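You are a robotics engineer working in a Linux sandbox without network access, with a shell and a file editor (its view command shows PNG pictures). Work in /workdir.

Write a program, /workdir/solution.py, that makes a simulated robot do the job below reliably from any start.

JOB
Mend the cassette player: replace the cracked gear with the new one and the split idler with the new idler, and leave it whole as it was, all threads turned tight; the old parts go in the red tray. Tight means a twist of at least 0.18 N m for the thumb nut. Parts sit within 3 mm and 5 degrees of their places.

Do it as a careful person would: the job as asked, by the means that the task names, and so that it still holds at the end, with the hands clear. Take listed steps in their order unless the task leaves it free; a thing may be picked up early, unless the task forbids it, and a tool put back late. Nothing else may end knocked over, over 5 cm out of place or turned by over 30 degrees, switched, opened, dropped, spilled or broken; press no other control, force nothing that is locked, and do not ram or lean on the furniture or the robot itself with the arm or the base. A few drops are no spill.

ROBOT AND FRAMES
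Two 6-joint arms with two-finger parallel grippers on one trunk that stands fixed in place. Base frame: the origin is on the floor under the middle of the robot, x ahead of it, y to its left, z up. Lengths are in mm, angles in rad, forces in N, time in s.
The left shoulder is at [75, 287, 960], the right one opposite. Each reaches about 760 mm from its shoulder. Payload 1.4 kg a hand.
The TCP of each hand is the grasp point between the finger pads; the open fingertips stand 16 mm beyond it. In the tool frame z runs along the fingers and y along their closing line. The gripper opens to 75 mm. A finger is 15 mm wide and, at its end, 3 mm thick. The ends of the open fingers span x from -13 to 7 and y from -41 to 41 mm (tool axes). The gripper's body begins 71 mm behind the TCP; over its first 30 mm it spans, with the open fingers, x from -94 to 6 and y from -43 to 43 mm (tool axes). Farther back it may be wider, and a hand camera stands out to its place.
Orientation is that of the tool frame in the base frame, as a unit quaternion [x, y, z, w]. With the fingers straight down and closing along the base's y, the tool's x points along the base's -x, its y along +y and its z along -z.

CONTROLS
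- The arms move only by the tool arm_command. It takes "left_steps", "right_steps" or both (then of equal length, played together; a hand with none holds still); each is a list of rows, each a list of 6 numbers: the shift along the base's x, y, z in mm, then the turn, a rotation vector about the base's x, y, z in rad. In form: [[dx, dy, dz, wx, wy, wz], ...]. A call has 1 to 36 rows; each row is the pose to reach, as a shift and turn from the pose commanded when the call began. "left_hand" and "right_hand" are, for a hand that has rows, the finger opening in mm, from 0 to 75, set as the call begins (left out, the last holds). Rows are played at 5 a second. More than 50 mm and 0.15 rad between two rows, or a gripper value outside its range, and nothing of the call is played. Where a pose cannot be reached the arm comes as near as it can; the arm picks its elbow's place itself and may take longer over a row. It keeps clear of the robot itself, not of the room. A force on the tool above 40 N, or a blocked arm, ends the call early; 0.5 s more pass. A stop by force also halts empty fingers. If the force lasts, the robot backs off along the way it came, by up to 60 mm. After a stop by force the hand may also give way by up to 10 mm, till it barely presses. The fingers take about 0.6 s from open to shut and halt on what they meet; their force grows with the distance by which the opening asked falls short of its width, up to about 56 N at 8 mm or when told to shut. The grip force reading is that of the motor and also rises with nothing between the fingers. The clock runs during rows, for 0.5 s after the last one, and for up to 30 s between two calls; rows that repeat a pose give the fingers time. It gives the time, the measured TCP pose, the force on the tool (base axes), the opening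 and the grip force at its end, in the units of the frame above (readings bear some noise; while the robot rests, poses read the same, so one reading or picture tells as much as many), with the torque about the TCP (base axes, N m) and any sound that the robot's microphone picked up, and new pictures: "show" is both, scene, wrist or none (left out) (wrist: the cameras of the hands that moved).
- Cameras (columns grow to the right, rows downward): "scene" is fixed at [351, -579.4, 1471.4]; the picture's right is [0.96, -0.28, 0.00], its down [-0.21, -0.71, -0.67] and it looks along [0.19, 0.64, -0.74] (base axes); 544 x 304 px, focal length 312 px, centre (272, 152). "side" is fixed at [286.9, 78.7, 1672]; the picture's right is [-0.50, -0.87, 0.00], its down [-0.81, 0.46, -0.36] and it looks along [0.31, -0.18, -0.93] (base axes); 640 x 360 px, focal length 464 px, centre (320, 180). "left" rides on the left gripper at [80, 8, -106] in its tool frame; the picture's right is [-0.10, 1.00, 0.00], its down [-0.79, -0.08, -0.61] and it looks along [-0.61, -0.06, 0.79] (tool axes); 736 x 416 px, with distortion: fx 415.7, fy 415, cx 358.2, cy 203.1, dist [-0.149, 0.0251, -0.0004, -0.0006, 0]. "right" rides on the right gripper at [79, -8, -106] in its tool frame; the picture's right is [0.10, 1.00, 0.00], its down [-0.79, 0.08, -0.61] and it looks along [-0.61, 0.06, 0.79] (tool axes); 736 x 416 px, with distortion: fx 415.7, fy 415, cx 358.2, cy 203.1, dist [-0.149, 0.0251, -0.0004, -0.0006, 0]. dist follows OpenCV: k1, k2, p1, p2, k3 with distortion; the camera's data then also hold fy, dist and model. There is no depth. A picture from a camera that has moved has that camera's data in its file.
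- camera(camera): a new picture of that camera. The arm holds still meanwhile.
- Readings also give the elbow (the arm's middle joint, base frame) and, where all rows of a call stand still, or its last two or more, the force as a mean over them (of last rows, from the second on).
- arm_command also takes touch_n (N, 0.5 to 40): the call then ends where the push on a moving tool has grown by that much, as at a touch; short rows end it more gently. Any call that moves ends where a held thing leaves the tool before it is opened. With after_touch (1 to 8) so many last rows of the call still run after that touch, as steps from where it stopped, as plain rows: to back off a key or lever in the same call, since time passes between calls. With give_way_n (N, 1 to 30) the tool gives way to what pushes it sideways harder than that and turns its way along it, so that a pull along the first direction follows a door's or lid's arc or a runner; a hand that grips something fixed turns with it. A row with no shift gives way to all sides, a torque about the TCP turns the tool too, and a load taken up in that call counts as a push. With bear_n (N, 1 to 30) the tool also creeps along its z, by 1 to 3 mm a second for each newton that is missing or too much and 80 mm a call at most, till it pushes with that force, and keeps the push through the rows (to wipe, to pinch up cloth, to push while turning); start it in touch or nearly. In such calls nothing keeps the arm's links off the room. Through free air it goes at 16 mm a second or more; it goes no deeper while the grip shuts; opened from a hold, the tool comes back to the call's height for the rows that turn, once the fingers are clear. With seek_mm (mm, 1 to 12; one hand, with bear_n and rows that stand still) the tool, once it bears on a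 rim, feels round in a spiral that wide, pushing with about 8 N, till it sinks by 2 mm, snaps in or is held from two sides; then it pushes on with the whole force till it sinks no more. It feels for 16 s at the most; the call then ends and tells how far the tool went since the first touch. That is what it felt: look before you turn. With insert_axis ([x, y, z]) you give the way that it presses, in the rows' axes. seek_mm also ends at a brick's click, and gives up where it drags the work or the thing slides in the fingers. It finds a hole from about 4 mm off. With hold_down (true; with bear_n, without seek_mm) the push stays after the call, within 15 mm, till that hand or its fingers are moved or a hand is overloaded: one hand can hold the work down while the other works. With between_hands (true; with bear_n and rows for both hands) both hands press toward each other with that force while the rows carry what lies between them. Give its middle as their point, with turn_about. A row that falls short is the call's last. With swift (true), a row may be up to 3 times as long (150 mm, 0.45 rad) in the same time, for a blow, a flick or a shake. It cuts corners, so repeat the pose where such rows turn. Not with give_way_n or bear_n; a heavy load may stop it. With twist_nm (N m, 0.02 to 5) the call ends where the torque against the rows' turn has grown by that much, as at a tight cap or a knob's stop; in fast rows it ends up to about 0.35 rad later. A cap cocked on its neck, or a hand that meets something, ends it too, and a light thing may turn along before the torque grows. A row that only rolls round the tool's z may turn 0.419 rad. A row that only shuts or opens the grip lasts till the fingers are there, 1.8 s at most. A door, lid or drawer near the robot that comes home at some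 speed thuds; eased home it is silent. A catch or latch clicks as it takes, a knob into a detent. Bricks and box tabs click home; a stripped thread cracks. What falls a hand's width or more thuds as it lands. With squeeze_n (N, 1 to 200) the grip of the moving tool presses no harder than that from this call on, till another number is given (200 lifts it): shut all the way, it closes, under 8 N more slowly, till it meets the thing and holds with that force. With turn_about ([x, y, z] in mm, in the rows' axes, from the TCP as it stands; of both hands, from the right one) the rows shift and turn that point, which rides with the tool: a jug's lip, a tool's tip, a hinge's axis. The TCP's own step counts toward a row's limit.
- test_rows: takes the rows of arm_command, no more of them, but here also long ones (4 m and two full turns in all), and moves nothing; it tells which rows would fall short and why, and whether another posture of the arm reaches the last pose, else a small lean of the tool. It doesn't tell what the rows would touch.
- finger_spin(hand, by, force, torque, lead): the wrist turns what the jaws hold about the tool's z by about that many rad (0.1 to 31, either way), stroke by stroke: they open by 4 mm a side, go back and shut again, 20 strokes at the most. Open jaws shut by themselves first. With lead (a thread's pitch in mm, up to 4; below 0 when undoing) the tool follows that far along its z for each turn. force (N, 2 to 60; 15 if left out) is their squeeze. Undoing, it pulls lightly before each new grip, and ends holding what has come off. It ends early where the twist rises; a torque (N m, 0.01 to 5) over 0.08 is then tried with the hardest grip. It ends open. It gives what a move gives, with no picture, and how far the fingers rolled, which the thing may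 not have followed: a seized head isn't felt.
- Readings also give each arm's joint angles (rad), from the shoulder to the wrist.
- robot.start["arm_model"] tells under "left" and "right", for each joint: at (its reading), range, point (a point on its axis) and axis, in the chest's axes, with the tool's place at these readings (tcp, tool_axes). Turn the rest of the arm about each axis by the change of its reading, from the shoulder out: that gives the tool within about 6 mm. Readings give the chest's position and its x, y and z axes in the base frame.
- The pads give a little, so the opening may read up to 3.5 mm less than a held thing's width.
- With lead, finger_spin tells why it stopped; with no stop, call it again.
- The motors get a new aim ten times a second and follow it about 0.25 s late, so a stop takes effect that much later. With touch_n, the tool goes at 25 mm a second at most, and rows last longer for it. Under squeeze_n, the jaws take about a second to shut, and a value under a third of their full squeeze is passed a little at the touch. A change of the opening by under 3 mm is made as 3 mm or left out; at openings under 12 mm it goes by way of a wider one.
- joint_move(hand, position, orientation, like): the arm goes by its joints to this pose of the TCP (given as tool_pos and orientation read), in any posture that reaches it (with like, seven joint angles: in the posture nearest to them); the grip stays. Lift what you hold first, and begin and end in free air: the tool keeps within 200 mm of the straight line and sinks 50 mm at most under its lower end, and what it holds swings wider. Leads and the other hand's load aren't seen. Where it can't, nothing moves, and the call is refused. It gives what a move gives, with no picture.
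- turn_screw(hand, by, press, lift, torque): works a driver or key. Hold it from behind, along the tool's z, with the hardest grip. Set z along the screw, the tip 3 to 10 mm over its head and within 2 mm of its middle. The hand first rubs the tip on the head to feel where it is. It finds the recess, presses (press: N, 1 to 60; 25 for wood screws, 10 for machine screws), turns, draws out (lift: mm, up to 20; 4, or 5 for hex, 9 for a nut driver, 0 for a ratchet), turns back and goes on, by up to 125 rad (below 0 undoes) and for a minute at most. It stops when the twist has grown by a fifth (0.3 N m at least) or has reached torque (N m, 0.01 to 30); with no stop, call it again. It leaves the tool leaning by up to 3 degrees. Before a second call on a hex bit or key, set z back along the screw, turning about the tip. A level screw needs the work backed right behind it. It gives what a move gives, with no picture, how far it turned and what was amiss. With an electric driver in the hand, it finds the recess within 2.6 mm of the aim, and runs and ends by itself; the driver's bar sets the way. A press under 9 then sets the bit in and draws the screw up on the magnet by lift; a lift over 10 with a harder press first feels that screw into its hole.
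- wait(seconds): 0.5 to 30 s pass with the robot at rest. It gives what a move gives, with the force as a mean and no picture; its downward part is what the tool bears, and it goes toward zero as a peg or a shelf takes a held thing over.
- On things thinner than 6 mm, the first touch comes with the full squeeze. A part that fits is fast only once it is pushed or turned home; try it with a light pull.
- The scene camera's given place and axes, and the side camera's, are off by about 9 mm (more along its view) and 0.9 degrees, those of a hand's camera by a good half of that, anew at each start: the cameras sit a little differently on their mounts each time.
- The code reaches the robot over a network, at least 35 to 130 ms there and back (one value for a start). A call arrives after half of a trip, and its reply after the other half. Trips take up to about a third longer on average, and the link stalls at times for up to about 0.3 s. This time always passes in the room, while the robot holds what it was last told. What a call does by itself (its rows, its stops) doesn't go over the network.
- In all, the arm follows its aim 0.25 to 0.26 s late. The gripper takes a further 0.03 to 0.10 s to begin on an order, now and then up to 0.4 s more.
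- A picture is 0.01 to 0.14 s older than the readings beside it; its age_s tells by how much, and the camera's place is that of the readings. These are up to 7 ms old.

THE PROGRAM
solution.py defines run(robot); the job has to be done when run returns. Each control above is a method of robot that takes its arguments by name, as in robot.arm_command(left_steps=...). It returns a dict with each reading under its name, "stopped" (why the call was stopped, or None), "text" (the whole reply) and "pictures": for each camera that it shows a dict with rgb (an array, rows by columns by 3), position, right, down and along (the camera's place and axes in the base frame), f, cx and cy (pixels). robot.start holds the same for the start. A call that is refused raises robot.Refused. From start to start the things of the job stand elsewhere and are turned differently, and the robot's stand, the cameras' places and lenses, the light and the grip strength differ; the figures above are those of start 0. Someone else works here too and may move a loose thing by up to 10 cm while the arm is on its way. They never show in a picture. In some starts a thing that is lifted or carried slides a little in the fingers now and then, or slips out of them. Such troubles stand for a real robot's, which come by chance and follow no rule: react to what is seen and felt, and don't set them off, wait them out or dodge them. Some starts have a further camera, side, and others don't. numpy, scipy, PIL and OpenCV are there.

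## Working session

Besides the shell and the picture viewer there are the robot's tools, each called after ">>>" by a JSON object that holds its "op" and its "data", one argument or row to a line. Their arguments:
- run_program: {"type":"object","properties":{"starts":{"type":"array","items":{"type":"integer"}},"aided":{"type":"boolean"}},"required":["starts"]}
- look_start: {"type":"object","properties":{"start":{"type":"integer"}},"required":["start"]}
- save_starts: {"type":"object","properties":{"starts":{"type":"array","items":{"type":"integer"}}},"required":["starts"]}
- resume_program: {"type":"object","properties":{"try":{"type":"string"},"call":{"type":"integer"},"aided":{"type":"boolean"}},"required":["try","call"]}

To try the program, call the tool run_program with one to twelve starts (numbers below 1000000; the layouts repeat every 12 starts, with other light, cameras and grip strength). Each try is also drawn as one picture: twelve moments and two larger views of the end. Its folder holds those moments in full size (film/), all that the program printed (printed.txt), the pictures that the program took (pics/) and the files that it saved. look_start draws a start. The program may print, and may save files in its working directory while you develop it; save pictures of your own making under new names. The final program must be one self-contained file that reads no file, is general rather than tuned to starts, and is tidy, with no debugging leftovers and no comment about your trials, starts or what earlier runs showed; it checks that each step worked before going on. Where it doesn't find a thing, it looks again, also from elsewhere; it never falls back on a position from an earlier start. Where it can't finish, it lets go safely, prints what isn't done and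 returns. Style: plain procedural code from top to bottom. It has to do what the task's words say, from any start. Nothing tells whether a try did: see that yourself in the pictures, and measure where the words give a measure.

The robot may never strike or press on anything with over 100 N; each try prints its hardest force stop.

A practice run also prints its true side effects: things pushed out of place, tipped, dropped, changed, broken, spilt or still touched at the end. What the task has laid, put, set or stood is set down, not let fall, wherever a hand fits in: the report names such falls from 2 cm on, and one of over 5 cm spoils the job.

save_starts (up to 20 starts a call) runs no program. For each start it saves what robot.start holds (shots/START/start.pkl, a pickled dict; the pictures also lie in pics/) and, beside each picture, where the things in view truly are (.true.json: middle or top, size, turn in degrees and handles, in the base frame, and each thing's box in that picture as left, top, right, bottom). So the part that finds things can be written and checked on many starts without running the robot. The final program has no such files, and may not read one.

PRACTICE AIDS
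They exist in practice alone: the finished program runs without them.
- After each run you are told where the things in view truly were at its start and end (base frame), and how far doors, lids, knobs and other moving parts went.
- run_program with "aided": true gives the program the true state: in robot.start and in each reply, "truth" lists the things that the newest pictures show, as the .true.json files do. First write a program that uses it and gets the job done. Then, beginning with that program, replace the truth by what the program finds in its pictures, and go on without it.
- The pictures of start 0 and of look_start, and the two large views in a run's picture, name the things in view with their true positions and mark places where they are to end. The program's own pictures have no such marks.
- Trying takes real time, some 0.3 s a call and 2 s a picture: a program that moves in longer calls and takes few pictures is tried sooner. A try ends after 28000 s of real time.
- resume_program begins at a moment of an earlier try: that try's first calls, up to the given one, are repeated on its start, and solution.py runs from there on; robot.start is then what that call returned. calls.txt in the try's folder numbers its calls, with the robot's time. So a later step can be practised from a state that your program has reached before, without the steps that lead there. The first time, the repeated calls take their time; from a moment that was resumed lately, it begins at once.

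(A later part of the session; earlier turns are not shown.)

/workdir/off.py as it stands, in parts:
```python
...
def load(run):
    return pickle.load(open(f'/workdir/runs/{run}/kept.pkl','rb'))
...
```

```bash
cd /workdir && sed -n 108,176p runs/063_start316/log.txt | cut -c1-260
```

```text
 276 #71    see outer thumb nut 0.74 0.68 0.74 0.68 [ 0.1  0.1  0.5 -0.1 -0.   0. ]
 276 #71    sits True 0.74 up 4.5
 285 #71    undo rise 2.2 tip [62.6 -1.6 74.5] ax [-0.6 -0.4] yaw -169 q2 1.54 q5 -1.39 w 23.9 F [7.2, 3.0, -1.1] Mz -0.12 lead [ 1.9 -1.8  4.4 -0.5 -0.9 -0.1] 
 293 #72    look 0.78 [-0.2 -0.2  0.2 -0.2  0.   0. ]
 293 #73    see outer thumb nut 0.74 0.66 0.75 0.66 [ 0.1  0.1  0.4 -0.  -0.1  0. ]
 293 #73    sits True 0.75 up 5.0
 302 #73    undo rise 2.0 tip [62.9 -1.4 74.6] ax [-1.  -1.4] yaw -170 q2 1.51 q5 -1.39 w 24.3 F [5.6, 2.1, -0.9] Mz -0.08 lead [ 1.5 -2.4  8.7 -0.6 -0.9  0.1] 
 310 #74    look 0.78 [-0.1  0.  -0.1 -0.  -0.  -0. ]
 310 #75    see outer thumb nut 0.75 0.65 0.75 0.65 [ 0.2 -0.   0.3 -0.  -0.   0. ]
 310 #75    sits True 0.75 up 5.3
 317 #75    undo rise 2.4 tip [63.  -1.1 75.3] ax [-1.4 -2.7] yaw -170 q2 1.48 q5 -1.39 w 24.3 F [11.6, 3.5, -2.0] Mz -0.03 lead [ 2.2 -1.7  9.1 -0.5 -1.3  0.6] 
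 326 #76    look 0.79 [-0.3  0.7 -0.2 -0.   0.1  0.1]
 326 #77    see outer thumb nut 0.72 0.67 0.72 0.67 [ 0.2 -0.   0.6 -0.1 -0.1  0. ]
 326 #77    sits True 0.72 up 5.9
 335 #77    undo rise 2.9 tip [65.2 -1.3 76.7] ax [-0.6  0. ] yaw -170 q2 1.55 q5 -1.39 w 23.9 F [-4.4, -1.9, -1.0] Mz -0.07 lead [ 0.7 -1.3  3.6 -0.4 -0.5  0.2] 
 339 #77 SAID stopped in row 2 (right hand): the held thing left the tool; the commanded pose is now the measured one
 339 #77 === recover call 184
 339 #77 SURPRISE part tip [ 67.6  -0.6 114.9] ax [-0.6  0.3] yaw -169 q2 1.48 q5 -1.40 w 0.0 F [-3.0, -0.4, -1.7] Mz -0.06 lead [0. 0. 0. 0. 0. 0.] []
 346 #78    look 0.78 [-0.6 -0.9  1.1  0.1  0.2 -0.1]
 346 #79    see outer thumb nut 0.82 0.70 0.82 0.70 [ 0.4  0.4  5.  -0.1  0.1 -0. ]
 346 #79    sits True 0.82 up 5.0
 346 #79 spot outer thumb nut [ 448. -276.] yaw 0.0 room 33 cost 7 [362]
 346 #79 stroke 0
 350 #80    look 0.76 [-0.4  1.3  0.7  0.  -0.3  0.3]
 359 #81    look 0.81 [ 1.2 -0.5 -1.2  0.1  0.  -0.2]
 359 #82    see outer thumb nut 0.83 0.68 0.83 0.68 [ 0.2  0.1  1.3 -0.2 -0.1  0. ]
 359 #82    sits True 0.83 up 6.4
 367 #82 SAID stopped in row 13 (right hand): the held thing left the tool; the commanded pose is now the measured one
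 367 #82 === recover call 202
 367 #82 SURPRISE way tip [56.3 22.7 76.4] ax [-2.3  4.7] yaw 110 q2 1.28 q5 -0.08 w 0.0 F [-1.2, 0.1, -1.2] Mz -0.03 lead [0. 0. 0. 0. 0. 0.] []
 372 #83    look 0.81 [-0.6 -0.6  0.8 -0.1  0.2 -0.2]
 372 #84    see outer thumb nut 0.80 0.70 0.80 0.70 [ 0.3  0.5 -0.8 -0.1  0.1  0. ]
 372 #84    sits True 0.80 up 5.2
 372 #84 spot outer thumb nut [ 448. -276.] yaw 0.0 room 33 cost 7 [362]
 372 #84 stroke 0
 377 #85    look 0.77 [-0.7  1.2  0.1  0.  -0.2  0.3]
 386 #86    look 0.80 [ 1.6 -1.5 -1.2 -0.1  0.1 -0.3]
 386 #87    see outer thumb nut 0.82 0.69 0.82 0.69 [ 0.1 -0.   1.2 -0.1 -0.1  0. ]
 386 #87    sits True 0.82 up 6.4
 394 #87 SAID stopped in row 13 (right hand): the held thing left the tool; the commanded pose is now the measured one
 394 #87 === recover call 221
 394 #87 SURPRISE way tip [58.6 19.  75. ] ax [-1.6  3.8] yaw 94 q2 1.29 q5 0.17 w 6.5 F [-8.2, -2.6, -0.1] Mz -0.1 lead [0. 0. 0. 0. 0. 0.] []
 398 #88    look 0.81 [-1.7  1.5  1.5  0.1  0.2  0.1]
 398 #89    see outer thumb nut 0.80 0.70 0.80 0.70 [ 0.3  0.5 -0.7 -0.2  0.1  0. ]
 398 #89    sits True 0.80 up 5.3
 398 #89 spot outer thumb nut [ 448. -276.] yaw 0.0 room 33 cost 7 [362]
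 398 #89 stroke 0
 403 #90    look 0.78 [ 0.   0.   0.   0.1 -0.2  0. ]
 412 #91    look 0.81 [ 1.3 -1.3 -1.6 -0.3 -0.  -0.2]
 412 #92    see outer thumb nut 0.84 0.67 0.84 0.67 [ 0.1  0.1  1.2 -0.1 -0.1  0. ]
 412 #92    sits True 0.84 up 6.5
 419 #92 SAID stopped in row 15 (right hand): the held thing left the tool; the commanded pose is now the measured one
 419 #92 === recover call 238
 419 #92 SURPRISE way tip [53.5 20.8 77.9] ax [-3.3  4.5] yaw 112 q2 1.29 q5 -0.12 w 0.0 F [9.3, 2.8, -1.3] Mz 0.05 lead [0. 0. 0. 0. 0. 0.] []
 424 #93    look 0.81 [-1.1 -0.7  1.3  0.1  0.3 -0.1]
 424 #94    see outer thumb nut 0.81 0.70 0.80 0.70 [ 0.4  0.4 -0.9 -0.1  0.1 -0. ]
 424 #94    sits True 0.81 up 5.1
 424 #94 spot outer thumb nut [ 448. -276.] yaw 0.0 room 33 cost 7 [362]
 424 #94 stroke 0
 428 #95    look 0.76 [-0.2  1.5  0.1  0.1 -0.4  0.2]
 436 #96    look 0.81 [ 1.2 -1.1 -1.3 -0.2  0.1 -0.2]
 436 #97    see outer thumb nut 0.83 0.68 0.83 0.68 [ 0.1 -0.   1.3 -0.1 -0.1  0. ]
 436 #97    sits True 0.83 up 6.4
 447 #97    undo rise 5.4 tip [68.7 -1.1 77.5] ax [-0.3 -0.4] yaw -170 q2 1.54 q5 -1.40 w 23.9 F [5.2, 1.6, -0.5] Mz -0.05 lead [ 7.5  5.1  3.2  1.5 -0.1  0.3] 
 454 #98    see outer thumb nut 0.49 0.78 0.49 0.78 [-0.8 -0.1 -0.1  0.3 -0.   0. ]
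 462 #98      steps 5.7/-1 4.3/-0 2.6/-2 1.1/-5 0.3/-9 0.2/-12
 462 #98 lay outer thumb nut True [-0.1 -0.3 -2.1] [  4.7   3.6 -12.4] [ 447.9 -276.3  737.9]
 467 #98 === step 2 park inner thumb nut call 272
 467 #98 spot inner thumb nut [ 448. -336.] yaw 0.0 room 35 cost 10 [364]
```

>>> {"op": "run_program", "data": {
  "starts": [400,401,402,403,404,405,406,407,408,409,410,411]
}}

```text
start 400: the program ran to its end; ended at 1665 s after 980 calls; force stops 0; side effects: none; picture: runs/064_start400/film.png
truly, at the start (base frame, mm): cassette player middle [485.0, -110.0, 776.0], turned -93.0 degrees; gear middle [499.0, 153.0, 748.0], turned -86.0 degrees; idler middle [545.0, 233.0, 748.0], turned 56.0 degrees; reel wheel middle [492.0, -146.0, 782.0], turned -93.0 degrees; bridge bar middle [492.0, -146.0, 797.0], turned -93.0 degrees; thumb nut middle [496.0, -81.0, 808.0], turned -93.0 degrees; thumb nut middle [488.0, -211.0, 808.0], turned -93.0 degrees; cracked gear middle [472.0, -121.0, 777.0], turned -93.0 degrees; split idler middle [511.0, -168.0, 777.0], turned -93.0 degrees; deck scrap top [572.0, -328.0, 744.0], turned -86.0 degrees; red tray middle [572.0, -328.0, 752.0], turned -86.0 degrees; blue tray middle [563.0, 177.0, 746.0], turned -86.0 degrees
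truly, at the end (base frame, mm): cassette player middle [470.0, -114.0, 776.0], turned -93.0 degrees; gear middle [456.0, -125.0, 777.0], turned 6.0 degrees; idler middle [496.0, -171.0, 777.0], turned 96.0 degrees; reel wheel middle [477.0, -150.0, 782.0], turned -92.0 degrees; bridge bar middle [476.0, -150.0, 797.0], turned -92.0 degrees; thumb nut middle [480.0, -85.0, 808.0], turned -59.0 degrees; thumb nut middle [474.0, -215.0, 808.0], turned -60.0 degrees; cracked gear middle [550.0, -333.0, 748.0], turned 25.0 degrees; split idler middle [601.0, -308.0, 748.0], turned -59.0 degrees; deck scrap top [572.0, -330.0, 744.0], turned -86.0 degrees; red tray middle [572.0, -330.0, 752.0], turned -86.0 degrees; blue tray middle [563.0, 177.0, 746.0], turned -86.0 degrees

start 401: the program ran to its end; ended at 1593 s after 974 calls; force stops 0; side effects: none; picture: runs/064_start401/film.png
truly, at the start (base frame, mm): cassette player middle [474.0, -84.0, 776.0], turned -98.0 degrees; gear middle [412.0, 168.0, 748.0], turned -100.0 degrees; idler middle [470.0, 125.0, 748.0], turned -23.0 degrees; reel wheel middle [478.0, -120.0, 782.0], turned -98.0 degrees; bridge bar middle [478.0, -120.0, 797.0], turned -98.0 degrees; thumb nut middle [487.0, -56.0, 808.0], turned -98.0 degrees; thumb nut middle [469.0, -184.0, 808.0], turned -98.0 degrees; cracked gear middle [460.0, -93.0, 777.0], turned -98.0 degrees; split idler middle [495.0, -143.0, 777.0], turned -98.0 degrees; deck scrap top [544.0, -317.0, 744.0], turned -96.0 degrees; red tray middle [544.0, -317.0, 752.0], turned -96.0 degrees; blue tray middle [480.0, 177.0, 746.0], turned -100.0 degrees
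truly, at the end (base frame, mm): cassette player middle [439.0, -89.0, 776.0], turned -98.0 degrees; gear middle [425.0, -98.0, 777.0], turned 43.0 degrees; idler middle [461.0, -148.0, 777.0], turned -109.0 degrees; reel wheel middle [444.0, -125.0, 782.0], turned -98.0 degrees; bridge bar middle [444.0, -125.0, 797.0], turned -97.0 degrees; thumb nut middle [452.0, -60.0, 808.0], turned -71.0 degrees; thumb nut middle [435.0, -189.0, 808.0], turned -49.0 degrees; cracked gear middle [526.0, -315.0, 748.0], turned -52.0 degrees; split idler middle [580.0, -301.0, 748.0], turned -68.0 degrees; deck scrap top [544.0, -317.0, 744.0], turned -96.0 degrees; blue tray middle [480.0, 178.0, 746.0], turned -100.0 degrees; red tray middle [544.0, -317.0, 752.0], turned -96.0 degrees; orange t-shirt middle [641.0, 433.0, 781.0], its own corners (two of the hem, then the upper outer ends) [[640.0, 422.0, 783.0], [648.0, 426.0, 745.0], [660.0, 493.0, 745.0], [698.0, 390.0, 745.0]], the middle of its top edge [702.0, 438.0, 746.0], 17% lying open; teal tray middle [650.0, 440.0, 746.0], turned -90.0 degrees

start 402: the program ran to its end; ended at 1700 s after 1014 calls; force stops 0; side effects: none; picture: runs/064_start402/film.png
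truly, at the start (base frame, mm): cassette player middle [524.0, 75.0, 776.0], turned -53.0 degrees; gear middle [460.0, 315.0, 748.0], turned -90.0 degrees; idler middle [470.0, 384.0, 748.0], turned 94.0 degrees; reel wheel middle [552.0, 53.0, 782.0], turned -53.0 degrees; bridge bar middle [552.0, 53.0, 797.0], turned -53.0 degrees; thumb nut middle [513.0, 105.0, 808.0], turned -53.0 degrees; thumb nut middle [591.0, 0.0, 808.0], turned -53.0 degrees; cracked gear middle [520.0, 59.0, 777.0], turned -53.0 degrees; split idler middle [581.0, 48.0, 777.0], turned -53.0 degrees; deck scrap top [534.0, -183.0, 744.0], turned -85.0 degrees; red tray middle [534.0, -183.0, 752.0], turned -85.0 degrees; blue tray middle [525.0, 335.0, 746.0], turned -90.0 degrees
truly, at the end (base frame, mm): cassette player middle [499.0, 66.0, 776.0], turned -57.0 degrees; gear middle [494.0, 50.0, 777.0], turned -118.0 degrees; idler middle [554.0, 36.0, 777.0], turned -29.0 degrees; reel wheel middle [526.0, 42.0, 782.0], turned -91.0 degrees; bridge bar middle [526.0, 41.0, 797.0], turned -57.0 degrees; thumb nut middle [490.0, 96.0, 808.0], turned -8.0 degrees; thumb nut middle [561.0, -13.0, 808.0], turned -25.0 degrees; cracked gear middle [516.0, -184.0, 748.0], turned 166.0 degrees; split idler middle [566.0, -156.0, 748.0], turned -40.0 degrees; deck scrap top [534.0, -183.0, 744.0], turned -85.0 degrees; blue tray middle [526.0, 335.0, 746.0], turned -90.0 degrees; red tray middle [534.0, -183.0, 752.0], turned -85.0 degrees; yellow tub middle [660.0, -442.0, 762.0], turned -90.0 degrees; orange t-shirt middle [641.0, 583.0, 781.0], its own corners (two of the hem, then the upper outer ends) [[640.0, 572.0, 783.0], [648.0, 576.0, 745.0], [660.0, 643.0, 745.0], [698.0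, 540.0, 745.0]], the middle of its top edge [702.0, 588.0, 746.0], 17% lying open

start 403: the program ran to its end; ended at 1635 s after 974 calls; force stops 0; side effects: none; picture: runs/064_start403/film.png
truly, at the start (base frame, mm): cassette player middle [487.0, 50.0, 776.0], turned -96.0 degrees; gear middle [410.0, 265.0, 748.0], turned -90.0 degrees; idler middle [491.0, 288.0, 748.0], turned -20.0 degrees; reel wheel middle [492.0, 14.0, 782.0], turned -96.0 degrees; bridge bar middle [492.0, 14.0, 797.0], turned -96.0 degrees; thumb nut middle [499.0, 79.0, 808.0], turned -96.0 degrees; thumb nut middle [485.0, -51.0, 808.0], turned -96.0 degrees; cracked gear middle [473.0, 40.0, 777.0], turned -96.0 degrees; split idler middle [510.0, -9.0, 777.0], turned -96.0 degrees; deck scrap top [496.0, -219.0, 744.0], turned -95.0 degrees; red tray middle [496.0, -219.0, 752.0], turned -95.0 degrees; blue tray middle [475.0, 285.0, 746.0], turned -90.0 degrees
truly, at the end (base frame, mm): cassette player middle [475.0, 40.0, 776.0], turned -96.0 degrees; gear middle [462.0, 30.0, 777.0], turned -102.0 degrees; idler middle [498.0, -19.0, 777.0], turned -69.0 degrees; reel wheel middle [481.0, 4.0, 782.0], turned -97.0 degrees; bridge bar middle [480.0, 3.0, 797.0], turned -96.0 degrees; thumb nut middle [488.0, 68.0, 808.0], turned -59.0 degrees; thumb nut middle [474.0, -61.0, 808.0], turned -60.0 degrees; cracked gear middle [477.0, -214.0, 748.0], turned -150.0 degrees; split idler middle [531.0, -198.0, 748.0], turned -83.0 degrees; deck scrap top [496.0, -219.0, 744.0], turned -95.0 degrees; blue tray middle [476.0, 285.0, 746.0], turned -90.0 degrees; red tray middle [496.0, -219.0, 752.0], turned -95.0 degrees; orange t-shirt middle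 [591.0, 533.0, 781.0], its own corners (two of the hem, then the upper outer ends) [[590.0, 522.0, 783.0], [598.0, 526.0, 745.0], [610.0, 593.0, 745.0], [648.0, 490.0, 745.0]], the middle of its top edge [652.0, 538.0, 746.0], 17% lying open; yellow tub middle [610.0, -492.0, 762.0], turned -90.0 degrees; teal tray middle [600.0, 540.0, 746.0], turned -90.0 degrees

start 404: the program ran to its end; ended at 1656 s after 975 calls; force stops 0; side effects: none; picture: runs/064_start404/film.png
truly, at the start (base frame, mm): cassette player middle [491.0, 78.0, 776.0], turned -66.0 degrees; gear middle [360.0, 315.0, 748.0], turned -90.0 degrees; idler middle [396.0, 384.0, 748.0], turned -34.0 degrees; reel wheel middle [513.0, 50.0, 782.0], turned -66.0 degrees; bridge bar middle [513.0, 50.0, 797.0], turned -66.0 degrees; thumb nut middle [487.0, 109.0, 808.0], turned -66.0 degrees; thumb nut middle [540.0, -9.0, 808.0], turned -66.0 degrees; cracked gear middle [483.0, 63.0, 777.0], turned -66.0 degrees; split idler middle [540.0, 40.0, 777.0], turned -66.0 degrees; deck scrap top [421.0, -158.0, 744.0], turned -84.0 degrees; blue tray middle [425.0, 335.0, 746.0], turned -90.0 degrees; red tray middle [421.0, -158.0, 752.0], turned -84.0 degrees
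truly, at the end (base frame, mm): cassette player middle [457.0, 70.0, 776.0], turned -66.0 degrees; gear middle [450.0, 54.0, 777.0], turned -137.0 degrees; idler middle [507.0, 31.0, 777.0], turned -106.0 degrees; reel wheel middle [480.0, 42.0, 782.0], turned -74.0 degrees; bridge bar middle [480.0, 41.0, 797.0], turned -66.0 degrees; thumb nut middle [453.0, 101.0, 808.0], turned -33.0 degrees; thumb nut middle [506.0, -18.0, 808.0], turned -51.0 degrees; cracked gear middle [410.0, -161.0, 748.0], turned -155.0 degrees; split idler middle [463.0, -179.0, 748.0], turned -67.0 degrees; deck scrap top [422.0, -157.0, 744.0], turned -84.0 degrees; blue tray middle [427.0, 335.0, 746.0], turned -90.0 degrees; red tray middle [422.0, -157.0, 752.0], turned -84.0 degrees; yellow tub middle [560.0, -442.0, 762.0], turned -90.0 degrees; orange t-shirt middle [541.0, 583.0, 781.0], its own corners (two of the hem, then the upper outer ends) [[540.0, 572.0, 783.0], [548.0, 576.0, 745.0], [560.0, 643.0, 745.0], [598.0, 540.0, 745.0]], the middle of its top edge [602.0, 588.0, 746.0], 17% lying open; teal tray middle [550.0, 590.0, 746.0], turned -90.0 degrees

start 405: the program ran to its end; ended at 1798 s after 1050 calls; force stops 0; side effects: none; picture: runs/064_start405/film.png
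truly, at the start (base frame, mm): cassette player middle [514.0, -93.0, 776.0], turned -106.0 degrees; gear middle [510.0, 165.0, 748.0], turned -90.0 degrees; idler middle [529.0, 235.0, 748.0], turned 130.0 degrees; reel wheel middle [513.0, -129.0, 782.0], turned -106.0 degrees; bridge bar middle [513.0, -129.0, 797.0], turned -106.0 degrees; thumb nut middle [530.0, -66.0, 808.0], turned -106.0 degrees; thumb nut middle [495.0, -191.0, 808.0], turned -106.0 degrees; cracked gear middle [498.0, -100.0, 777.0], turned -106.0 degrees; split idler middle [527.0, -154.0, 777.0], turned -106.0 degrees; deck scrap top [604.0, -331.0, 744.0], turned -79.0 degrees; red tray middle [604.0, -331.0, 752.0], turned -79.0 degrees; blue tray middle [575.0, 185.0, 746.0], turned -90.0 degrees
truly, at the end (base frame, mm): cassette player middle [499.0, -106.0, 776.0], turned -103.0 degrees; gear middle [484.0, -114.0, 777.0], turned -74.0 degrees; idler middle [515.0, -167.0, 777.0], turned 9.0 degrees; reel wheel middle [500.0, -142.0, 782.0], turned -95.0 degrees; bridge bar middle [500.0, -143.0, 797.0], turned -103.0 degrees; thumb nut middle [515.0, -79.0, 808.0], turned 102.0 degrees; thumb nut middle [485.0, -206.0, 808.0], turned -70.0 degrees; cracked gear middle [572.0, -328.0, 748.0], turned 178.0 degrees; split idler middle [623.0, -299.0, 748.0], turned -26.0 degrees; deck scrap top [605.0, -331.0, 744.0], turned -79.0 degrees; red tray middle [605.0, -331.0, 752.0], turned -79.0 degrees; blue tray middle [575.0, 184.0, 746.0], turned -90.0 degrees; orange t-shirt middle [691.0, 433.0, 781.0], its own corners (two of the hem, then the upper outer ends) [[690.0, 422.0, 783.0], [698.0, 426.0, 745.0], [710.0, 492.0, 745.0], [748.0, 390.0, 745.0]], the middle of its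 top edge [752.0, 438.0, 746.0], 17% lying open

start 406: the program ran to its end; ended at 1660 s after 981 calls; force stops 0; side effects: none; picture: runs/064_start406/film.png
truly, at the start (base frame, mm): cassette player middle [461.0, -96.0, 776.0], turned -94.0 degrees; gear middle [457.0, 150.0, 748.0], turned -88.0 degrees; idler middle [558.0, 154.0, 748.0], turned -137.0 degrees; reel wheel middle [468.0, -131.0, 782.0], turned -94.0 degrees; bridge bar middle [468.0, -131.0, 797.0], turned -94.0 degrees; thumb nut middle [472.0, -66.0, 808.0], turned -94.0 degrees; thumb nut middle [463.0, -196.0, 808.0], turned -94.0 degrees; cracked gear middle [447.0, -106.0, 777.0], turned -94.0 degrees; split idler middle [487.0, -153.0, 777.0], turned -94.0 degrees; deck scrap top [526.0, -333.0, 744.0], turned -93.0 degrees; blue tray middle [521.0, 173.0, 746.0], turned -88.0 degrees; red tray middle [526.0, -333.0, 752.0], turned -93.0 degrees
truly, at the end (base frame, mm): cassette player middle [443.0, -95.0, 776.0], turned -94.0 degrees; gear middle [429.0, -105.0, 777.0], turned -161.0 degrees; idler middle [468.0, -152.0, 777.0], turned 121.0 degrees; reel wheel middle [450.0, -130.0, 782.0], turned -93.0 degrees; bridge bar middle [449.0, -131.0, 797.0], turned -93.0 degrees; thumb nut middle [454.0, -66.0, 808.0], turned -57.0 degrees; thumb nut middle [445.0, -195.0, 808.0], turned -55.0 degrees; cracked gear middle [511.0, -330.0, 748.0], turned -177.0 degrees; split idler middle [561.0, -355.0, 748.0], turned 9.0 degrees; deck scrap top [531.0, -335.0, 744.0], turned -92.0 degrees; red tray middle [531.0, -335.0, 752.0], turned -92.0 degrees; blue tray middle [523.0, 173.0, 746.0], turned -88.0 degrees; orange t-shirt middle [641.0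, 433.0, 781.0], its own corners (two of the hem, then the upper outer ends) [[640.0, 422.0, 783.0], [648.0, 426.0, 745.0], [660.0, 493.0, 745.0], [698.0, 390.0, 745.0]], the middle of its top edge [702.0, 438.0, 746.0], 17% lying open; teal tray middle [650.0, 440.0, 746.0], turned -90.0 degrees

start 407: the program ran to its end; ended at 1615 s after 966 calls; force stops 0; side effects: none; picture: runs/064_start407/film.png
truly, at the start (base frame, mm): cassette player middle [464.0, -104.0, 776.0], turned -88.0 degrees; gear middle [410.0, 160.0, 748.0], turned -96.0 degrees; idler middle [529.0, 191.0, 748.0], turned 59.0 degrees; reel wheel middle [474.0, -138.0, 782.0], turned -88.0 degrees; bridge bar middle [474.0, -138.0, 797.0], turned -88.0 degrees; thumb nut middle [471.0, -73.0, 808.0], turned -88.0 degrees; thumb nut middle [477.0, -203.0, 808.0], turned -88.0 degrees; cracked gear middle [451.0, -115.0, 777.0], turned -88.0 degrees; split idler middle [495.0, -158.0, 777.0], turned -88.0 degrees; deck scrap top [475.0, -325.0, 744.0], turned -90.0 degrees; blue tray middle [476.0, 174.0, 746.0], turned -96.0 degrees; red tray middle [475.0, -325.0, 752.0], turned -90.0 degrees
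truly, at the end (base frame, mm): cassette player middle [464.0, -104.0, 776.0], turned -88.0 degrees; gear middle [451.0, -116.0, 777.0], turned 138.0 degrees; idler middle [495.0, -158.0, 777.0], turned -168.0 degrees; reel wheel middle [474.0, -139.0, 782.0], turned -70.0 degrees; bridge bar middle [474.0, -138.0, 797.0], turned -88.0 degrees; thumb nut middle [471.0, -74.0, 808.0], turned -73.0 degrees; thumb nut middle [477.0, -204.0, 808.0], turned -123.0 degrees; cracked gear middle [468.0, -323.0, 748.0], turned -169.0 degrees; split idler middle [516.0, -301.0, 748.0], turned -47.0 degrees; deck scrap top [476.0, -325.0, 744.0], turned -90.0 degrees; red tray middle [476.0, -325.0, 752.0], turned -90.0 degrees; blue tray middle [477.0, 173.0, 746.0], turned -96.0 degrees; orange t-shirt middle [591.0, 433.0, 781.0], its own corners (two of the hem, then the upper outer ends) [[590.0, 422.0, 783.0], [598.0, 426.0, 745.0], [610.0, 493.0, 745.0], [648.0, 390.0, 745.0]], the middle of its top edge [652.0, 438.0, 746.0], 17% lying open; teal tray middle [600.0, 440.0, 746.0], turned -90.0 degrees

start 408: the program ran to its end; ended at 1652 s after 987 calls; force stops 0; side effects: none; picture: runs/064_start408/film.png
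truly, at the start (base frame, mm): cassette player middle [487.0, -31.0, 776.0], turned -109.0 degrees; gear middle [460.0, 215.0, 748.0], turned -90.0 degrees; idler middle [572.0, 236.0, 748.0], turned 14.0 degrees; reel wheel middle [484.0, -67.0, 782.0], turned -109.0 degrees; bridge bar middle [484.0, -67.0, 797.0], turned -109.0 degrees; thumb nut middle [505.0, -6.0, 808.0], turned -109.0 degrees; thumb nut middle [463.0, -129.0, 808.0], turned -109.0 degrees; cracked gear middle [471.0, -37.0, 777.0], turned -109.0 degrees; split idler middle [497.0, -93.0, 777.0], turned -109.0 degrees; deck scrap top [526.0, -260.0, 744.0], turned -93.0 degrees; red tray middle [526.0, -260.0, 752.0], turned -93.0 degrees; blue tray middle [525.0, 235.0, 746.0], turned -90.0 degrees
truly, at the end (base frame, mm): cassette player middle [470.0, -19.0, 776.0], turned -106.0 degrees; gear middle [454.0, -27.0, 777.0], turned -156.0 degrees; idler middle [482.0, -81.0, 777.0], turned -42.0 degrees; reel wheel middle [469.0, -56.0, 782.0], turned -106.0 degrees; bridge bar middle [468.0, -55.0, 797.0], turned -106.0 degrees; thumb nut middle [487.0, 7.0, 808.0], turned -70.0 degrees; thumb nut middle [450.0, -118.0, 808.0], turned 110.0 degrees; cracked gear middle [509.0, -256.0, 748.0], turned -167.0 degrees; split idler middle [564.0, -242.0, 748.0], turned 168.0 degrees; deck scrap top [527.0, -260.0, 744.0], turned -93.0 degrees; red tray middle [527.0, -260.0, 752.0], turned -93.0 degrees; blue tray middle [525.0, 235.0, 746.0], turned -90.0 degrees; orange t-shirt middle [641.0, 483.0, 781.0], its own corners (two of the hem, then the upper outer ends) [[640.0, 472.0, 783.0], [648.0, 476.0, 745.0], [660.0, 543.0, 745.0], [698.0, 440.0, 745.0]], the middle of its top edge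 [702.0, 488.0, 746.0], 17% lying open

start 409: the program ran to its end; ended at 1713 s after 995 calls; force stops 0; side effects: none; picture: runs/064_start409/film.png
truly, at the start (base frame, mm): cassette player middle [538.0, -99.0, 776.0], turned -146.0 degrees; gear middle [410.0, 154.0, 748.0], turned -90.0 degrees; idler middle [533.0, 231.0, 748.0], turned -61.0 degrees; reel wheel middle [515.0, -127.0, 782.0], turned -146.0 degrees; bridge bar middle [515.0, -127.0, 797.0], turned -146.0 degrees; thumb nut middle [568.0, -90.0, 808.0], turned -146.0 degrees; thumb nut middle [461.0, -163.0, 808.0], turned -146.0 degrees; cracked gear middle [522.0, -95.0, 777.0], turned -146.0 degrees; split idler middle [509.0, -155.0, 777.0], turned -146.0 degrees; deck scrap top [471.0, -333.0, 744.0], turned -100.0 degrees; red tray middle [471.0, -333.0, 752.0], turned -100.0 degrees; blue tray middle [475.0, 174.0, 746.0], turned -90.0 degrees
truly, at the end (base frame, mm): cassette player middle [508.0, -100.0, 776.0], turned -146.0 degrees; gear middle [492.0, -95.0, 777.0], turned 143.0 degrees; idler middle [479.0, -155.0, 777.0], turned -42.0 degrees; reel wheel middle [485.0, -127.0, 782.0], turned -147.0 degrees; bridge bar middle [485.0, -127.0, 797.0], turned -146.0 degrees; thumb nut middle [538.0, -91.0, 808.0], turned -112.0 degrees; thumb nut middle [431.0, -163.0, 808.0], turned -113.0 degrees; cracked gear middle [460.0, -331.0, 748.0], turned -171.0 degrees; split idler middle [514.0, -313.0, 748.0], turned -161.0 degrees; deck scrap top [472.0, -333.0, 744.0], turned -100.0 degrees; red tray middle [472.0, -333.0, 752.0], turned -100.0 degrees; blue tray middle [475.0, 174.0, 746.0], turned -90.0 degrees; orange t-shirt middle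 [591.0, 433.0, 781.0], its own corners (two of the hem, then the upper outer ends) [[590.0, 422.0, 783.0], [598.0, 426.0, 745.0], [610.0, 493.0, 745.0], [648.0, 390.0, 745.0]], the middle of its top edge [652.0, 438.0, 746.0], 17% lying open; teal tray middle [600.0, 440.0, 746.0], turned -90.0 degrees

start 410: the program ran to its end; ended at 1772 s after 1044 calls; force stops 0; side effects: none; picture: runs/064_start410/film.png
truly, at the start (base frame, mm): cassette player middle [473.0, -35.0, 776.0], turned -70.0 degrees; gear middle [460.0, 215.0, 748.0], turned -90.0 degrees; idler middle [572.0, 262.0, 748.0], turned 106.0 degrees; reel wheel middle [493.0, -65.0, 782.0], turned -70.0 degrees; bridge bar middle [493.0, -65.0, 797.0], turned -70.0 degrees; thumb nut middle [471.0, -4.0, 808.0], turned -70.0 degrees; thumb nut middle [516.0, -126.0, 808.0], turned -70.0 degrees; cracked gear middle [464.0, -50.0, 777.0], turned -70.0 degrees; split idler middle [519.0, -77.0, 777.0], turned -70.0 degrees; deck scrap top [531.0, -281.0, 744.0], turned -86.0 degrees; red tray middle [531.0, -281.0, 752.0], turned -86.0 degrees; blue tray middle [525.0, 235.0, 746.0], turned -90.0 degrees
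truly, at the end (base frame, mm): cassette player middle [455.0, -54.0, 776.0], turned -70.0 degrees; gear middle [447.0, -68.0, 777.0], turned 25.0 degrees; idler middle [502.0, -96.0, 777.0], turned -70.0 degrees; reel wheel middle [475.0, -83.0, 782.0], turned -79.0 degrees; bridge bar middle [475.0, -82.0, 797.0], turned -70.0 degrees; thumb nut middle [453.0, -22.0, 808.0], turned 148.0 degrees; thumb nut middle [497.0, -144.0, 808.0], turned 137.0 degrees; cracked gear middle [523.0, -280.0, 748.0], turned -31.0 degrees; split idler middle [569.0, -305.0, 748.0], turned -97.0 degrees; blue tray middle [525.0, 235.0, 746.0], turned -90.0 degrees; red tray middle [531.0, -281.0, 752.0], turned -86.0 degrees; orange t-shirt middle [641.0, 483.0, 781.0], its own corners (two of the hem, then the upper outer ends) [[640.0, 472.0, 783.0], [648.0, 476.0, 745.0], [660.0, 543.0, 745.0], [698.0, 440.0, 745.0]], the middle of its top edge [702.0, 488.0, 746.0], 17% lying open

start 411: the program ran to its end; ended at 1697 s after 1004 calls; force stops 0; side effects: none; picture: runs/064_start411/film.png
truly, at the start (base frame, mm): cassette player middle [474.0, -36.0, 776.0], turned -75.0 degrees; gear middle [294.0, 203.0, 748.0], turned -85.0 degrees; idler middle [408.0, 216.0, 748.0], turned -136.0 degrees; reel wheel middle [492.0, -68.0, 782.0], turned -75.0 degrees; bridge bar middle [492.0, -68.0, 797.0], turned -75.0 degrees; thumb nut middle [475.0, -5.0, 808.0], turned -75.0 degrees; thumb nut middle [508.0, -131.0, 808.0], turned -75.0 degrees; cracked gear middle [464.0, -50.0, 777.0], turned -75.0 degrees; split idler middle [517.0, -83.0, 777.0], turned -75.0 degrees; deck scrap top [383.0, -267.0, 744.0], turned -93.0 degrees; red tray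 middle [383.0, -267.0, 752.0], turned -93.0 degrees; blue tray middle [357.0, 228.0, 746.0], turned -85.0 degrees
truly, at the end (base frame, mm): cassette player middle [450.0, -40.0, 776.0], turned -75.0 degrees; gear middle [440.0, -54.0, 777.0], turned -120.0 degrees; idler middle [493.0, -86.0, 777.0], turned 128.0 degrees; reel wheel middle [468.0, -71.0, 782.0], turned -75.0 degrees; bridge bar middle [467.0, -71.0, 797.0], turned -75.0 degrees; thumb nut middle [451.0, -9.0, 808.0], turned -52.0 degrees; thumb nut middle [485.0, -134.0, 808.0], turned -42.0 degrees; cracked gear middle [371.0, -270.0, 748.0], turned -27.0 degrees; split idler middle [425.0, -251.0, 748.0], turned -95.0 degrees; deck scrap top [383.0, -270.0, 744.0], turned -92.0 degrees; red tray middle [383.0, -270.0, 752.0], turned -92.0 degrees; blue tray middle [358.0, 230.0, 746.0], turned -86.0 degrees; orange t-shirt middle [491.0, 483.0, 781.0], its own corners (two of the hem, then the upper outer ends) [[490.0, 472.0, 783.0], [498.0, 476.0, 745.0], [510.0, 543.0, 745.0], [548.0, 441.0, 745.0]], the middle of its top edge [552.0, 488.0, 746.0], 17% lying open; teal tray middle [500.0, 490.0, 746.0], turned -90.0 degrees; yellow tub middle [510.0, -542.0, 762.0], turned -90.0 degrees
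```

```bash
cd /workdir && cp solution.py final_064.py; for d in runs/064_start*; do echo "$d: printed $(wc -c < $d/printed.txt) bytes: $(head -c 200 $d/printed.txt)"; done; ls runs/064_start405 runs/064_start405/film; head -5 runs/064_start405/calls.txt | cut -c1-300; grep -c . runs/064_start405/calls.txt; grep -il "left the tool\|thud" runs/064_start*/calls.txt
```

```text
runs/064_start400: printed 0 bytes: 
runs/064_start401: printed 0 bytes: 
runs/064_start402: printed 0 bytes: 
runs/064_start403: printed 0 bytes: 
runs/064_start404: printed 0 bytes: 
runs/064_start405: printed 0 bytes: 
runs/064_start406: printed 0 bytes: 
runs/064_start407: printed 0 bytes: 
runs/064_start408: printed 0 bytes: 
runs/064_start409: printed 0 bytes: 
runs/064_start410: printed 0 bytes: 
runs/064_start411: printed 0 bytes: 
runs/064_start405:
calls.txt
film
film.png
pics
printed.txt
solution.py

runs/064_start405/film:
00_0s.png
01_48s.png
02_95s.png
03_158s.png
04_255s.png
05_406s.png
06_656s.png
07_815s.png
08_1009s.png
09_1244s.png
10_1538s.png
11_1798s.png
1 1.2 s arm_command
2 2.3 s arm_command
3 3.7 s arm_command
4 4.7 s arm_command
5 7.6 s arm_command
1050
```

View /workdir/runs/064_start405/film.png

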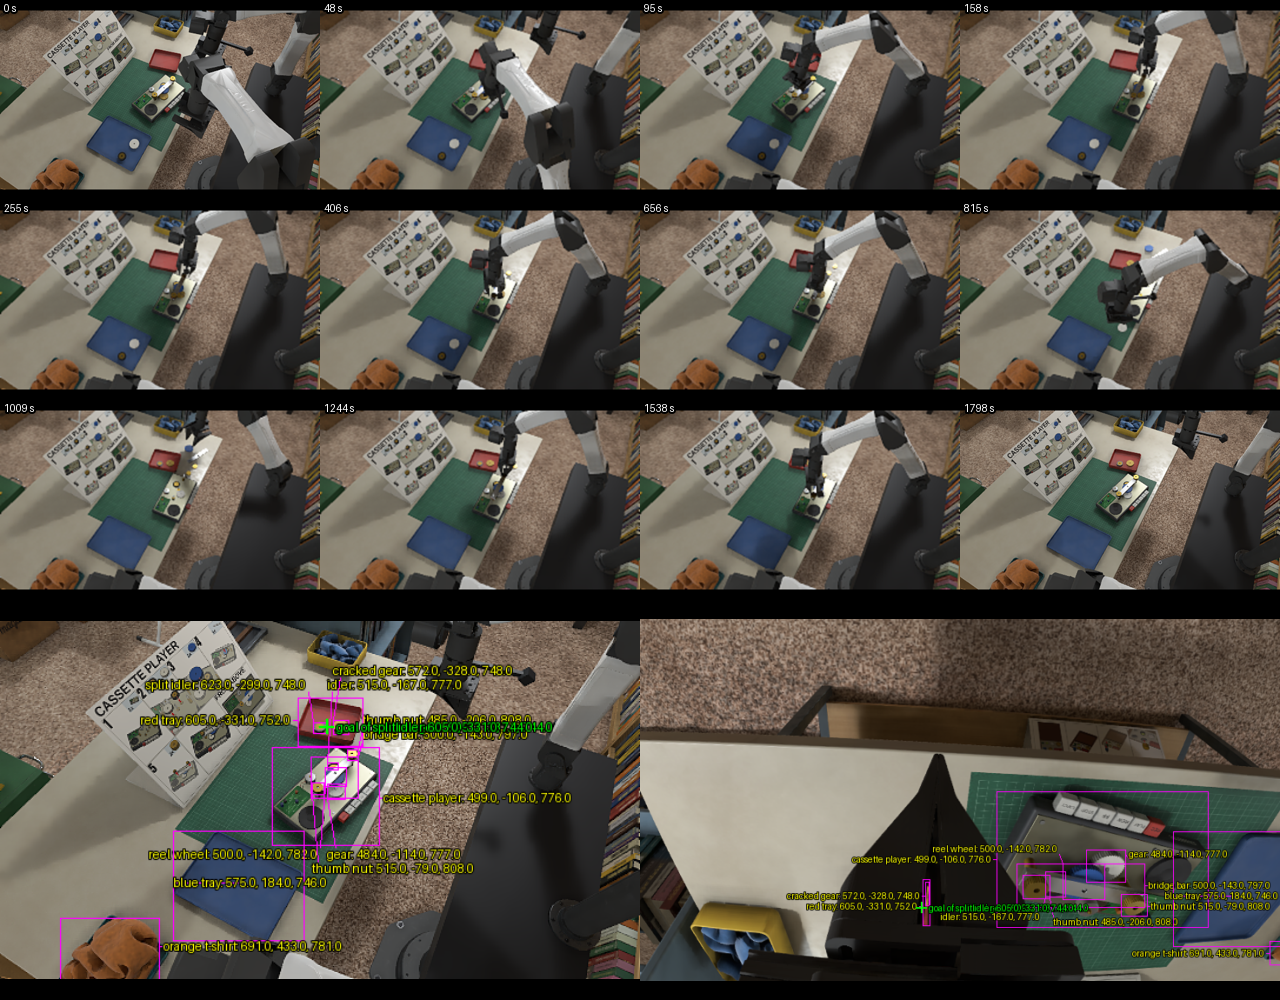

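```bash
cd /workdir && ls runs/064_start405/pics | head -6; ls runs/064_start405/pics | wc -l; cat runs/064_start405/pics/$(ls runs/064_start405/pics | grep json | sed -n 30p) | head -c 900; echo; cat > /tmp/far.py <<'EOF'
import json,glob,sys,os,numpy as np
for d in sorted(glob.glob('/workdir/runs/%s_start*'%sys.argv[1])):
    fs=sorted(glob.glob(d+'/pics/*.json'))
    out=[]
    for f in fs:
        j=json.load(open(f)); n=os.path.basename(f)
        if 'left' not in n and 'right' not in n: continue
        k=int(n.split('_')[0])
        z=j['position'][2]
        if k>26 and z>1005: out.append('%d%s:%d'%(k,n.split('_')[1][0],z))
    print(os.path.basename(d),len(fs),' '.join(out))
EOF
python3 /tmp/far.py 064; echo; python3 /tmp/far.py 063
```

```text
000_left.json
000_left.png
000_right.json
000_right.png
000_scene.json
000_scene.png
342
{"position": [505.6, -218.3, 881.4], "right": [-0.987, 0.1601, 0.0139], "down": [0.0958, 0.5166, 0.8508], "along": [0.129, 0.8412, -0.5253], "f": 415.7, "cx": 358.2, "cy": 203.1, "fy": 415.0, "dist": [-0.149, 0.0251, -0.0004, -0.0006, 0], "model": "radial", "age_s": 0.036}
064_start400 152 29r:1088 31r:1093 34r:1101 38l:1024 43l:1011 50l:1031 55l:1084 58l:1087 60l:1091 63l:1096
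064_start401 154 28r:1077 31r:1077 33r:1085 37l:1042 42l:1041 50l:1027 55l:1074 57l:1074 59l:1086 62l:1081
064_start402 168 28r:1086 31r:1088 33r:1091 37l:1052 43l:1044 50l:1037 55l:1069 58l:1074 60l:1093 63l:1093 652r:1062
064_start403 162 28r:1090 31r:1100 33r:1091 37l:1047 42l:1047 50l:1030 55l:1074 57l:1079 60l:1083 62l:1084 490l:1052
064_start404 164 28r:1080 31r:1086 33r:1079 37l:1057 42l:1059 50l:1053 55l:1087 57l:1091 60l:1097 62l:1095
064_start405 171 29r:1076 31r:1074 34r:1083 43l:1017 50l:1012 56l:1081 58l:1081 61l:1087 63l:1085 713r:1056
064_start406 152 28r:1072 31r:1098 33r:1074 37l:1036 43l:1023 50l:1028 55l:1078 58l:1086 60l:1091 63l:1090
064_start407 148 28r:1076 31r:1092 33r:1087 38l:1016 50l:1018 55l:1064 58l:1069 60l:1080 63l:1092
064_start408 156 28r:1083 31r:1087 33r:1088 37l:1039 42l:1027 50l:1033 55l:1080 57l:1081 60l:1086 62l:1090
064_start409 167 28r:1083 31r:1080 33r:1096 43l:1012 50l:1014 55l:1081 58l:1085 60l:1087 63l:1093
064_start410 162 28r:1096 31r:1099 33r:1105 37l:1045 43l:1030 50l:1037 55l:1080 58l:1083 60l:1084 63l:1093
064_start411 159 28r:1075 31r:1097 33r:1083 37l:1033 43l:1024 50l:1020 55l:1069 58l:1077 60l:1079 63l:1079

063_start300 179 28r:1073 31r:1076 33r:1079 37l:1040 42l:1044 50l:1035 55l:1082 58l:1085 60l:1089 63l:1092 544l:1041 714r:1050 744r:1050
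063_start313 166 29r:1088 31r:1088 34r:1100 43l:1012 50l:1007 55l:1077 58l:1078 60l:1084 63l:1089
063_start314 155 29r:1093 31r:1098 34r:1100 38l:1036 43l:1022 50l:1031 55l:1071 58l:1075 60l:1088 63l:1086
063_start315 164 28r:1081 31r:1085 33r:1084 37l:1037 43l:1023 50l:1029 55l:1074 58l:1079 60l:1081 63l:1085
063_start316 170 28r:1088 30r:1092 33r:1099 37l:1024 42l:1006 50l:1027 55l:1084 57l:1085 60l:1087 62l:1095
063_start317 161 28r:1090 31r:1091 33r:1095 37l:1036 42l:1038 50l:1013 55l:1070 57l:1073 60l:1094 62l:1075
063_start318 160 28r:1090 30r:1088 33r:1096 37l:1045 42l:1039 50l:1027 55l:1061 57l:1080 59l:1082 62l:1085
063_start319 158 28r:1091 31r:1099 33r:1094 37l:1054 43l:1048 50l:1037 55l:1065 58l:1085 60l:1085 63l:1088 678r:1064
063_start320 156 28r:1085 31r:1093 33r:1083 37l:1039 43l:1039 50l:1032 55l:1068 58l:1072 60l:1076 63l:1078
063_start321 178 29r:1077 31r:1077 34r:1085 38l:1024 43l:1020 50l:1014 55l:1085 58l:1085 60l:1095 63l:1091 67r:1077 69r:1094 72r:1089 710r:1058
063_start322 160 28r:1067 31r:1091 33r:1080 37l:1037 43l:1019 50l:1015 55l:1080 58l:1083 60l:1088 63l:1089
063_start323 150 28r:1087 31r:1093 34r:1093 38l:1039 43l:1007 50l:1026 56l:1073 58l:1078 61l:1091 63l:1089
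```

```bash
cd /workdir && for s in 402:652 403:490 405:713; do d=runs/064_start${s%:*}; k=${s#*:}; ls $d/pics/*.png | awk -F/ -v k=$k '{split($NF,a,"_"); if (a[1]+0>k-32 && a[1]+0<k+22) print $0}' > /tmp/l_${s%:*}.txt; cat /tmp/l_${s%:*}.txt | xargs -n1 basename | tr '\n' ' '; echo; done; cat mont.py
```

```text
626_right.png 630_right.png 632_right.png 645_right.png 652_right.png 655_right.png 657_right.png 662_right.png 666_right.png 
460_right.png 467_right.png 471_right.png 486_left.png 490_left.png 494_left.png 496_left.png 507_left.png 
689_right.png 694_right.png 696_right.png 707_right.png 713_right.png 716_right.png 718_right.png 730_right.png 
import sys,cv2,numpy as np
def mont(ims,out,cols=2,scale=1.0,labels=None):
    H=max(i.shape[0] for i in ims);W=max(i.shape[1] for i in ims)
    o=[]
    for k,i in enumerate(ims):
        c=np.zeros((H,W,3),np.uint8);c[:i.shape[0],:i.shape[1]]=i
        if scale!=1:c=cv2.resize(c,None,fx=scale,fy=scale,interpolation=cv2.INTER_CUBIC if scale>1 else cv2.INTER_AREA)
        if labels: cv2.putText(c,str(labels[k]),(4,14),0,0.5,(0,255,255),1)
        o.append(c)
    while len(o)%cols:o.append(np.zeros_like(o[0]))
    cv2.imwrite(out,np.vstack([np.hstack(o[i:i+cols]) for i in range(0,len(o),cols)]))
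if __name__=='__main__':
    out,cols,scale=sys.argv[1],int(sys.argv[2]),float(sys.argv[3])
    fs=sys.argv[4:]
    mont([cv2.imread(f) for f in fs],out,cols,scale,[f.split('/')[-1] for f in fs])
```

```bash
cd /workdir && r=runs/064_start; python3 mont.py v.png 4 0.5 ${r}402/pics/{630,632,645,652}_right.png ${r}403/pics/{471_right,486_left,490_left,494_left}.png ${r}405/pics/{694,696,707,713}_right.png
```

```text
(no output)
```

View /workdir/v.png

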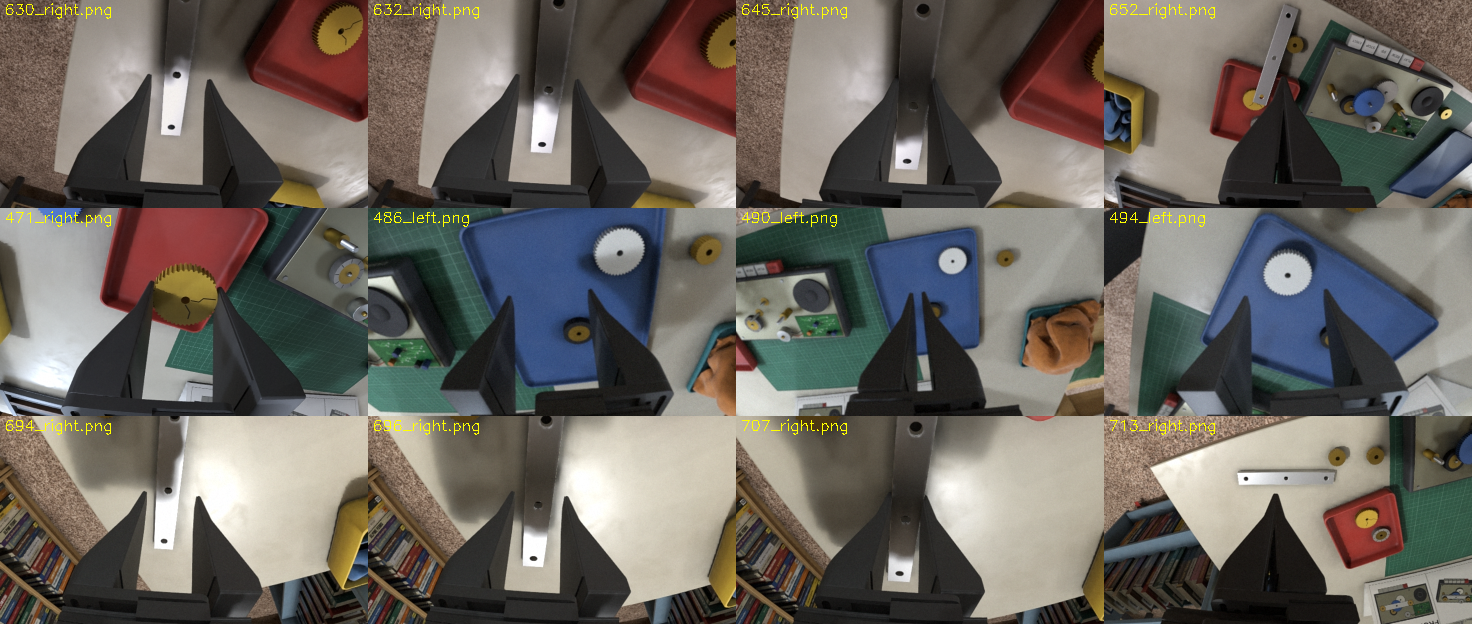

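```bash
cd /workdir && cat > /tmp/shut.py <<'EOF'
import glob,sys,os,numpy as np,cv2
for d in sorted(glob.glob('/workdir/runs/%s_start*'%sys.argv[1])):
    out=[]
    for f in sorted(glob.glob(d+'/pics/*.png'),key=lambda f:int(os.path.basename(f).split('_')[0])):
        n=os.path.basename(f); k=int(n.split('_')[0])
        if k<66 or not('left' in n or 'right' in n): continue
        g=cv2.imread(f).max(2)
        if np.mean(g[255:300,335:385]<60)>.8: out.append(n[:-4])
    print(os.path.basename(d),' '.join(out))
EOF
python3 /tmp/shut.py 064; echo; python3 /tmp/shut.py 063 | sed -n '1p;5p'
```

```text
064_start400 068_right 507_right 509_right 523_right 1040_right 1042_right
064_start401 747_right 1033_right 1035_right
064_start402 652_right 1036_right 1038_right
064_start403 397_right 398_right 723_right 999_right 1001_right
064_start404 999_right 1001_right
064_start405 380_right 446_right 713_right 1081_right 1083_right
064_start406 1041_right 1043_right
064_start407 395_right 458_right 471_right 1026_right 1028_right
064_start408 438_right 440_right 1016_right 1018_right
064_start409 357_right 412_right 415_right 486_right 491_right 493_right 510_right 523_right 864_right 1018_right 1020_right
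064_start410 787_right 943_right 1077_right 1079_right
064_start411 723_right 1031_right 1033_right

063_start300 544_left 714_right 744_right 795_right 821_right 1154_right 1156_right
063_start316 224_right 225_right 243_right 244_right 263_right 264_right 281_right 282_right 842_right 1142_right 1144_right
```

```bash
cd /workdir && r=runs/064_start; python3 mont.py v.png 7 0.28 ${r}400/pics/{507,523}_right.png ${r}401/pics/747_right.png ${r}403/pics/{397,723}_right.png ${r}405/pics/{380,446}_right.png ${r}407/pics/{395,458,471}_right.png ${r}408/pics/438_right.png ${r}409/pics/{357,412,486,491,510,523,864}_right.png ${r}410/pics/{787,943}_right.png ${r}411/pics/723_right.png
```

```text
(no output)
```

View /workdir/v.png

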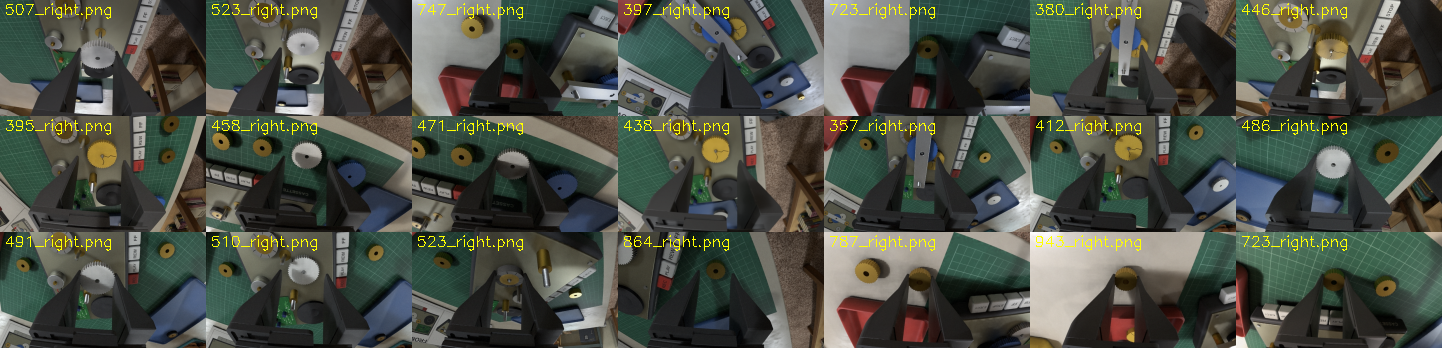

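```bash
cd /workdir && python3 mont.py v2.png 4 0.56 $(for d in runs/064_start4*; do ls $d/film/11_*.png; done)
```

```text
(no output)
```

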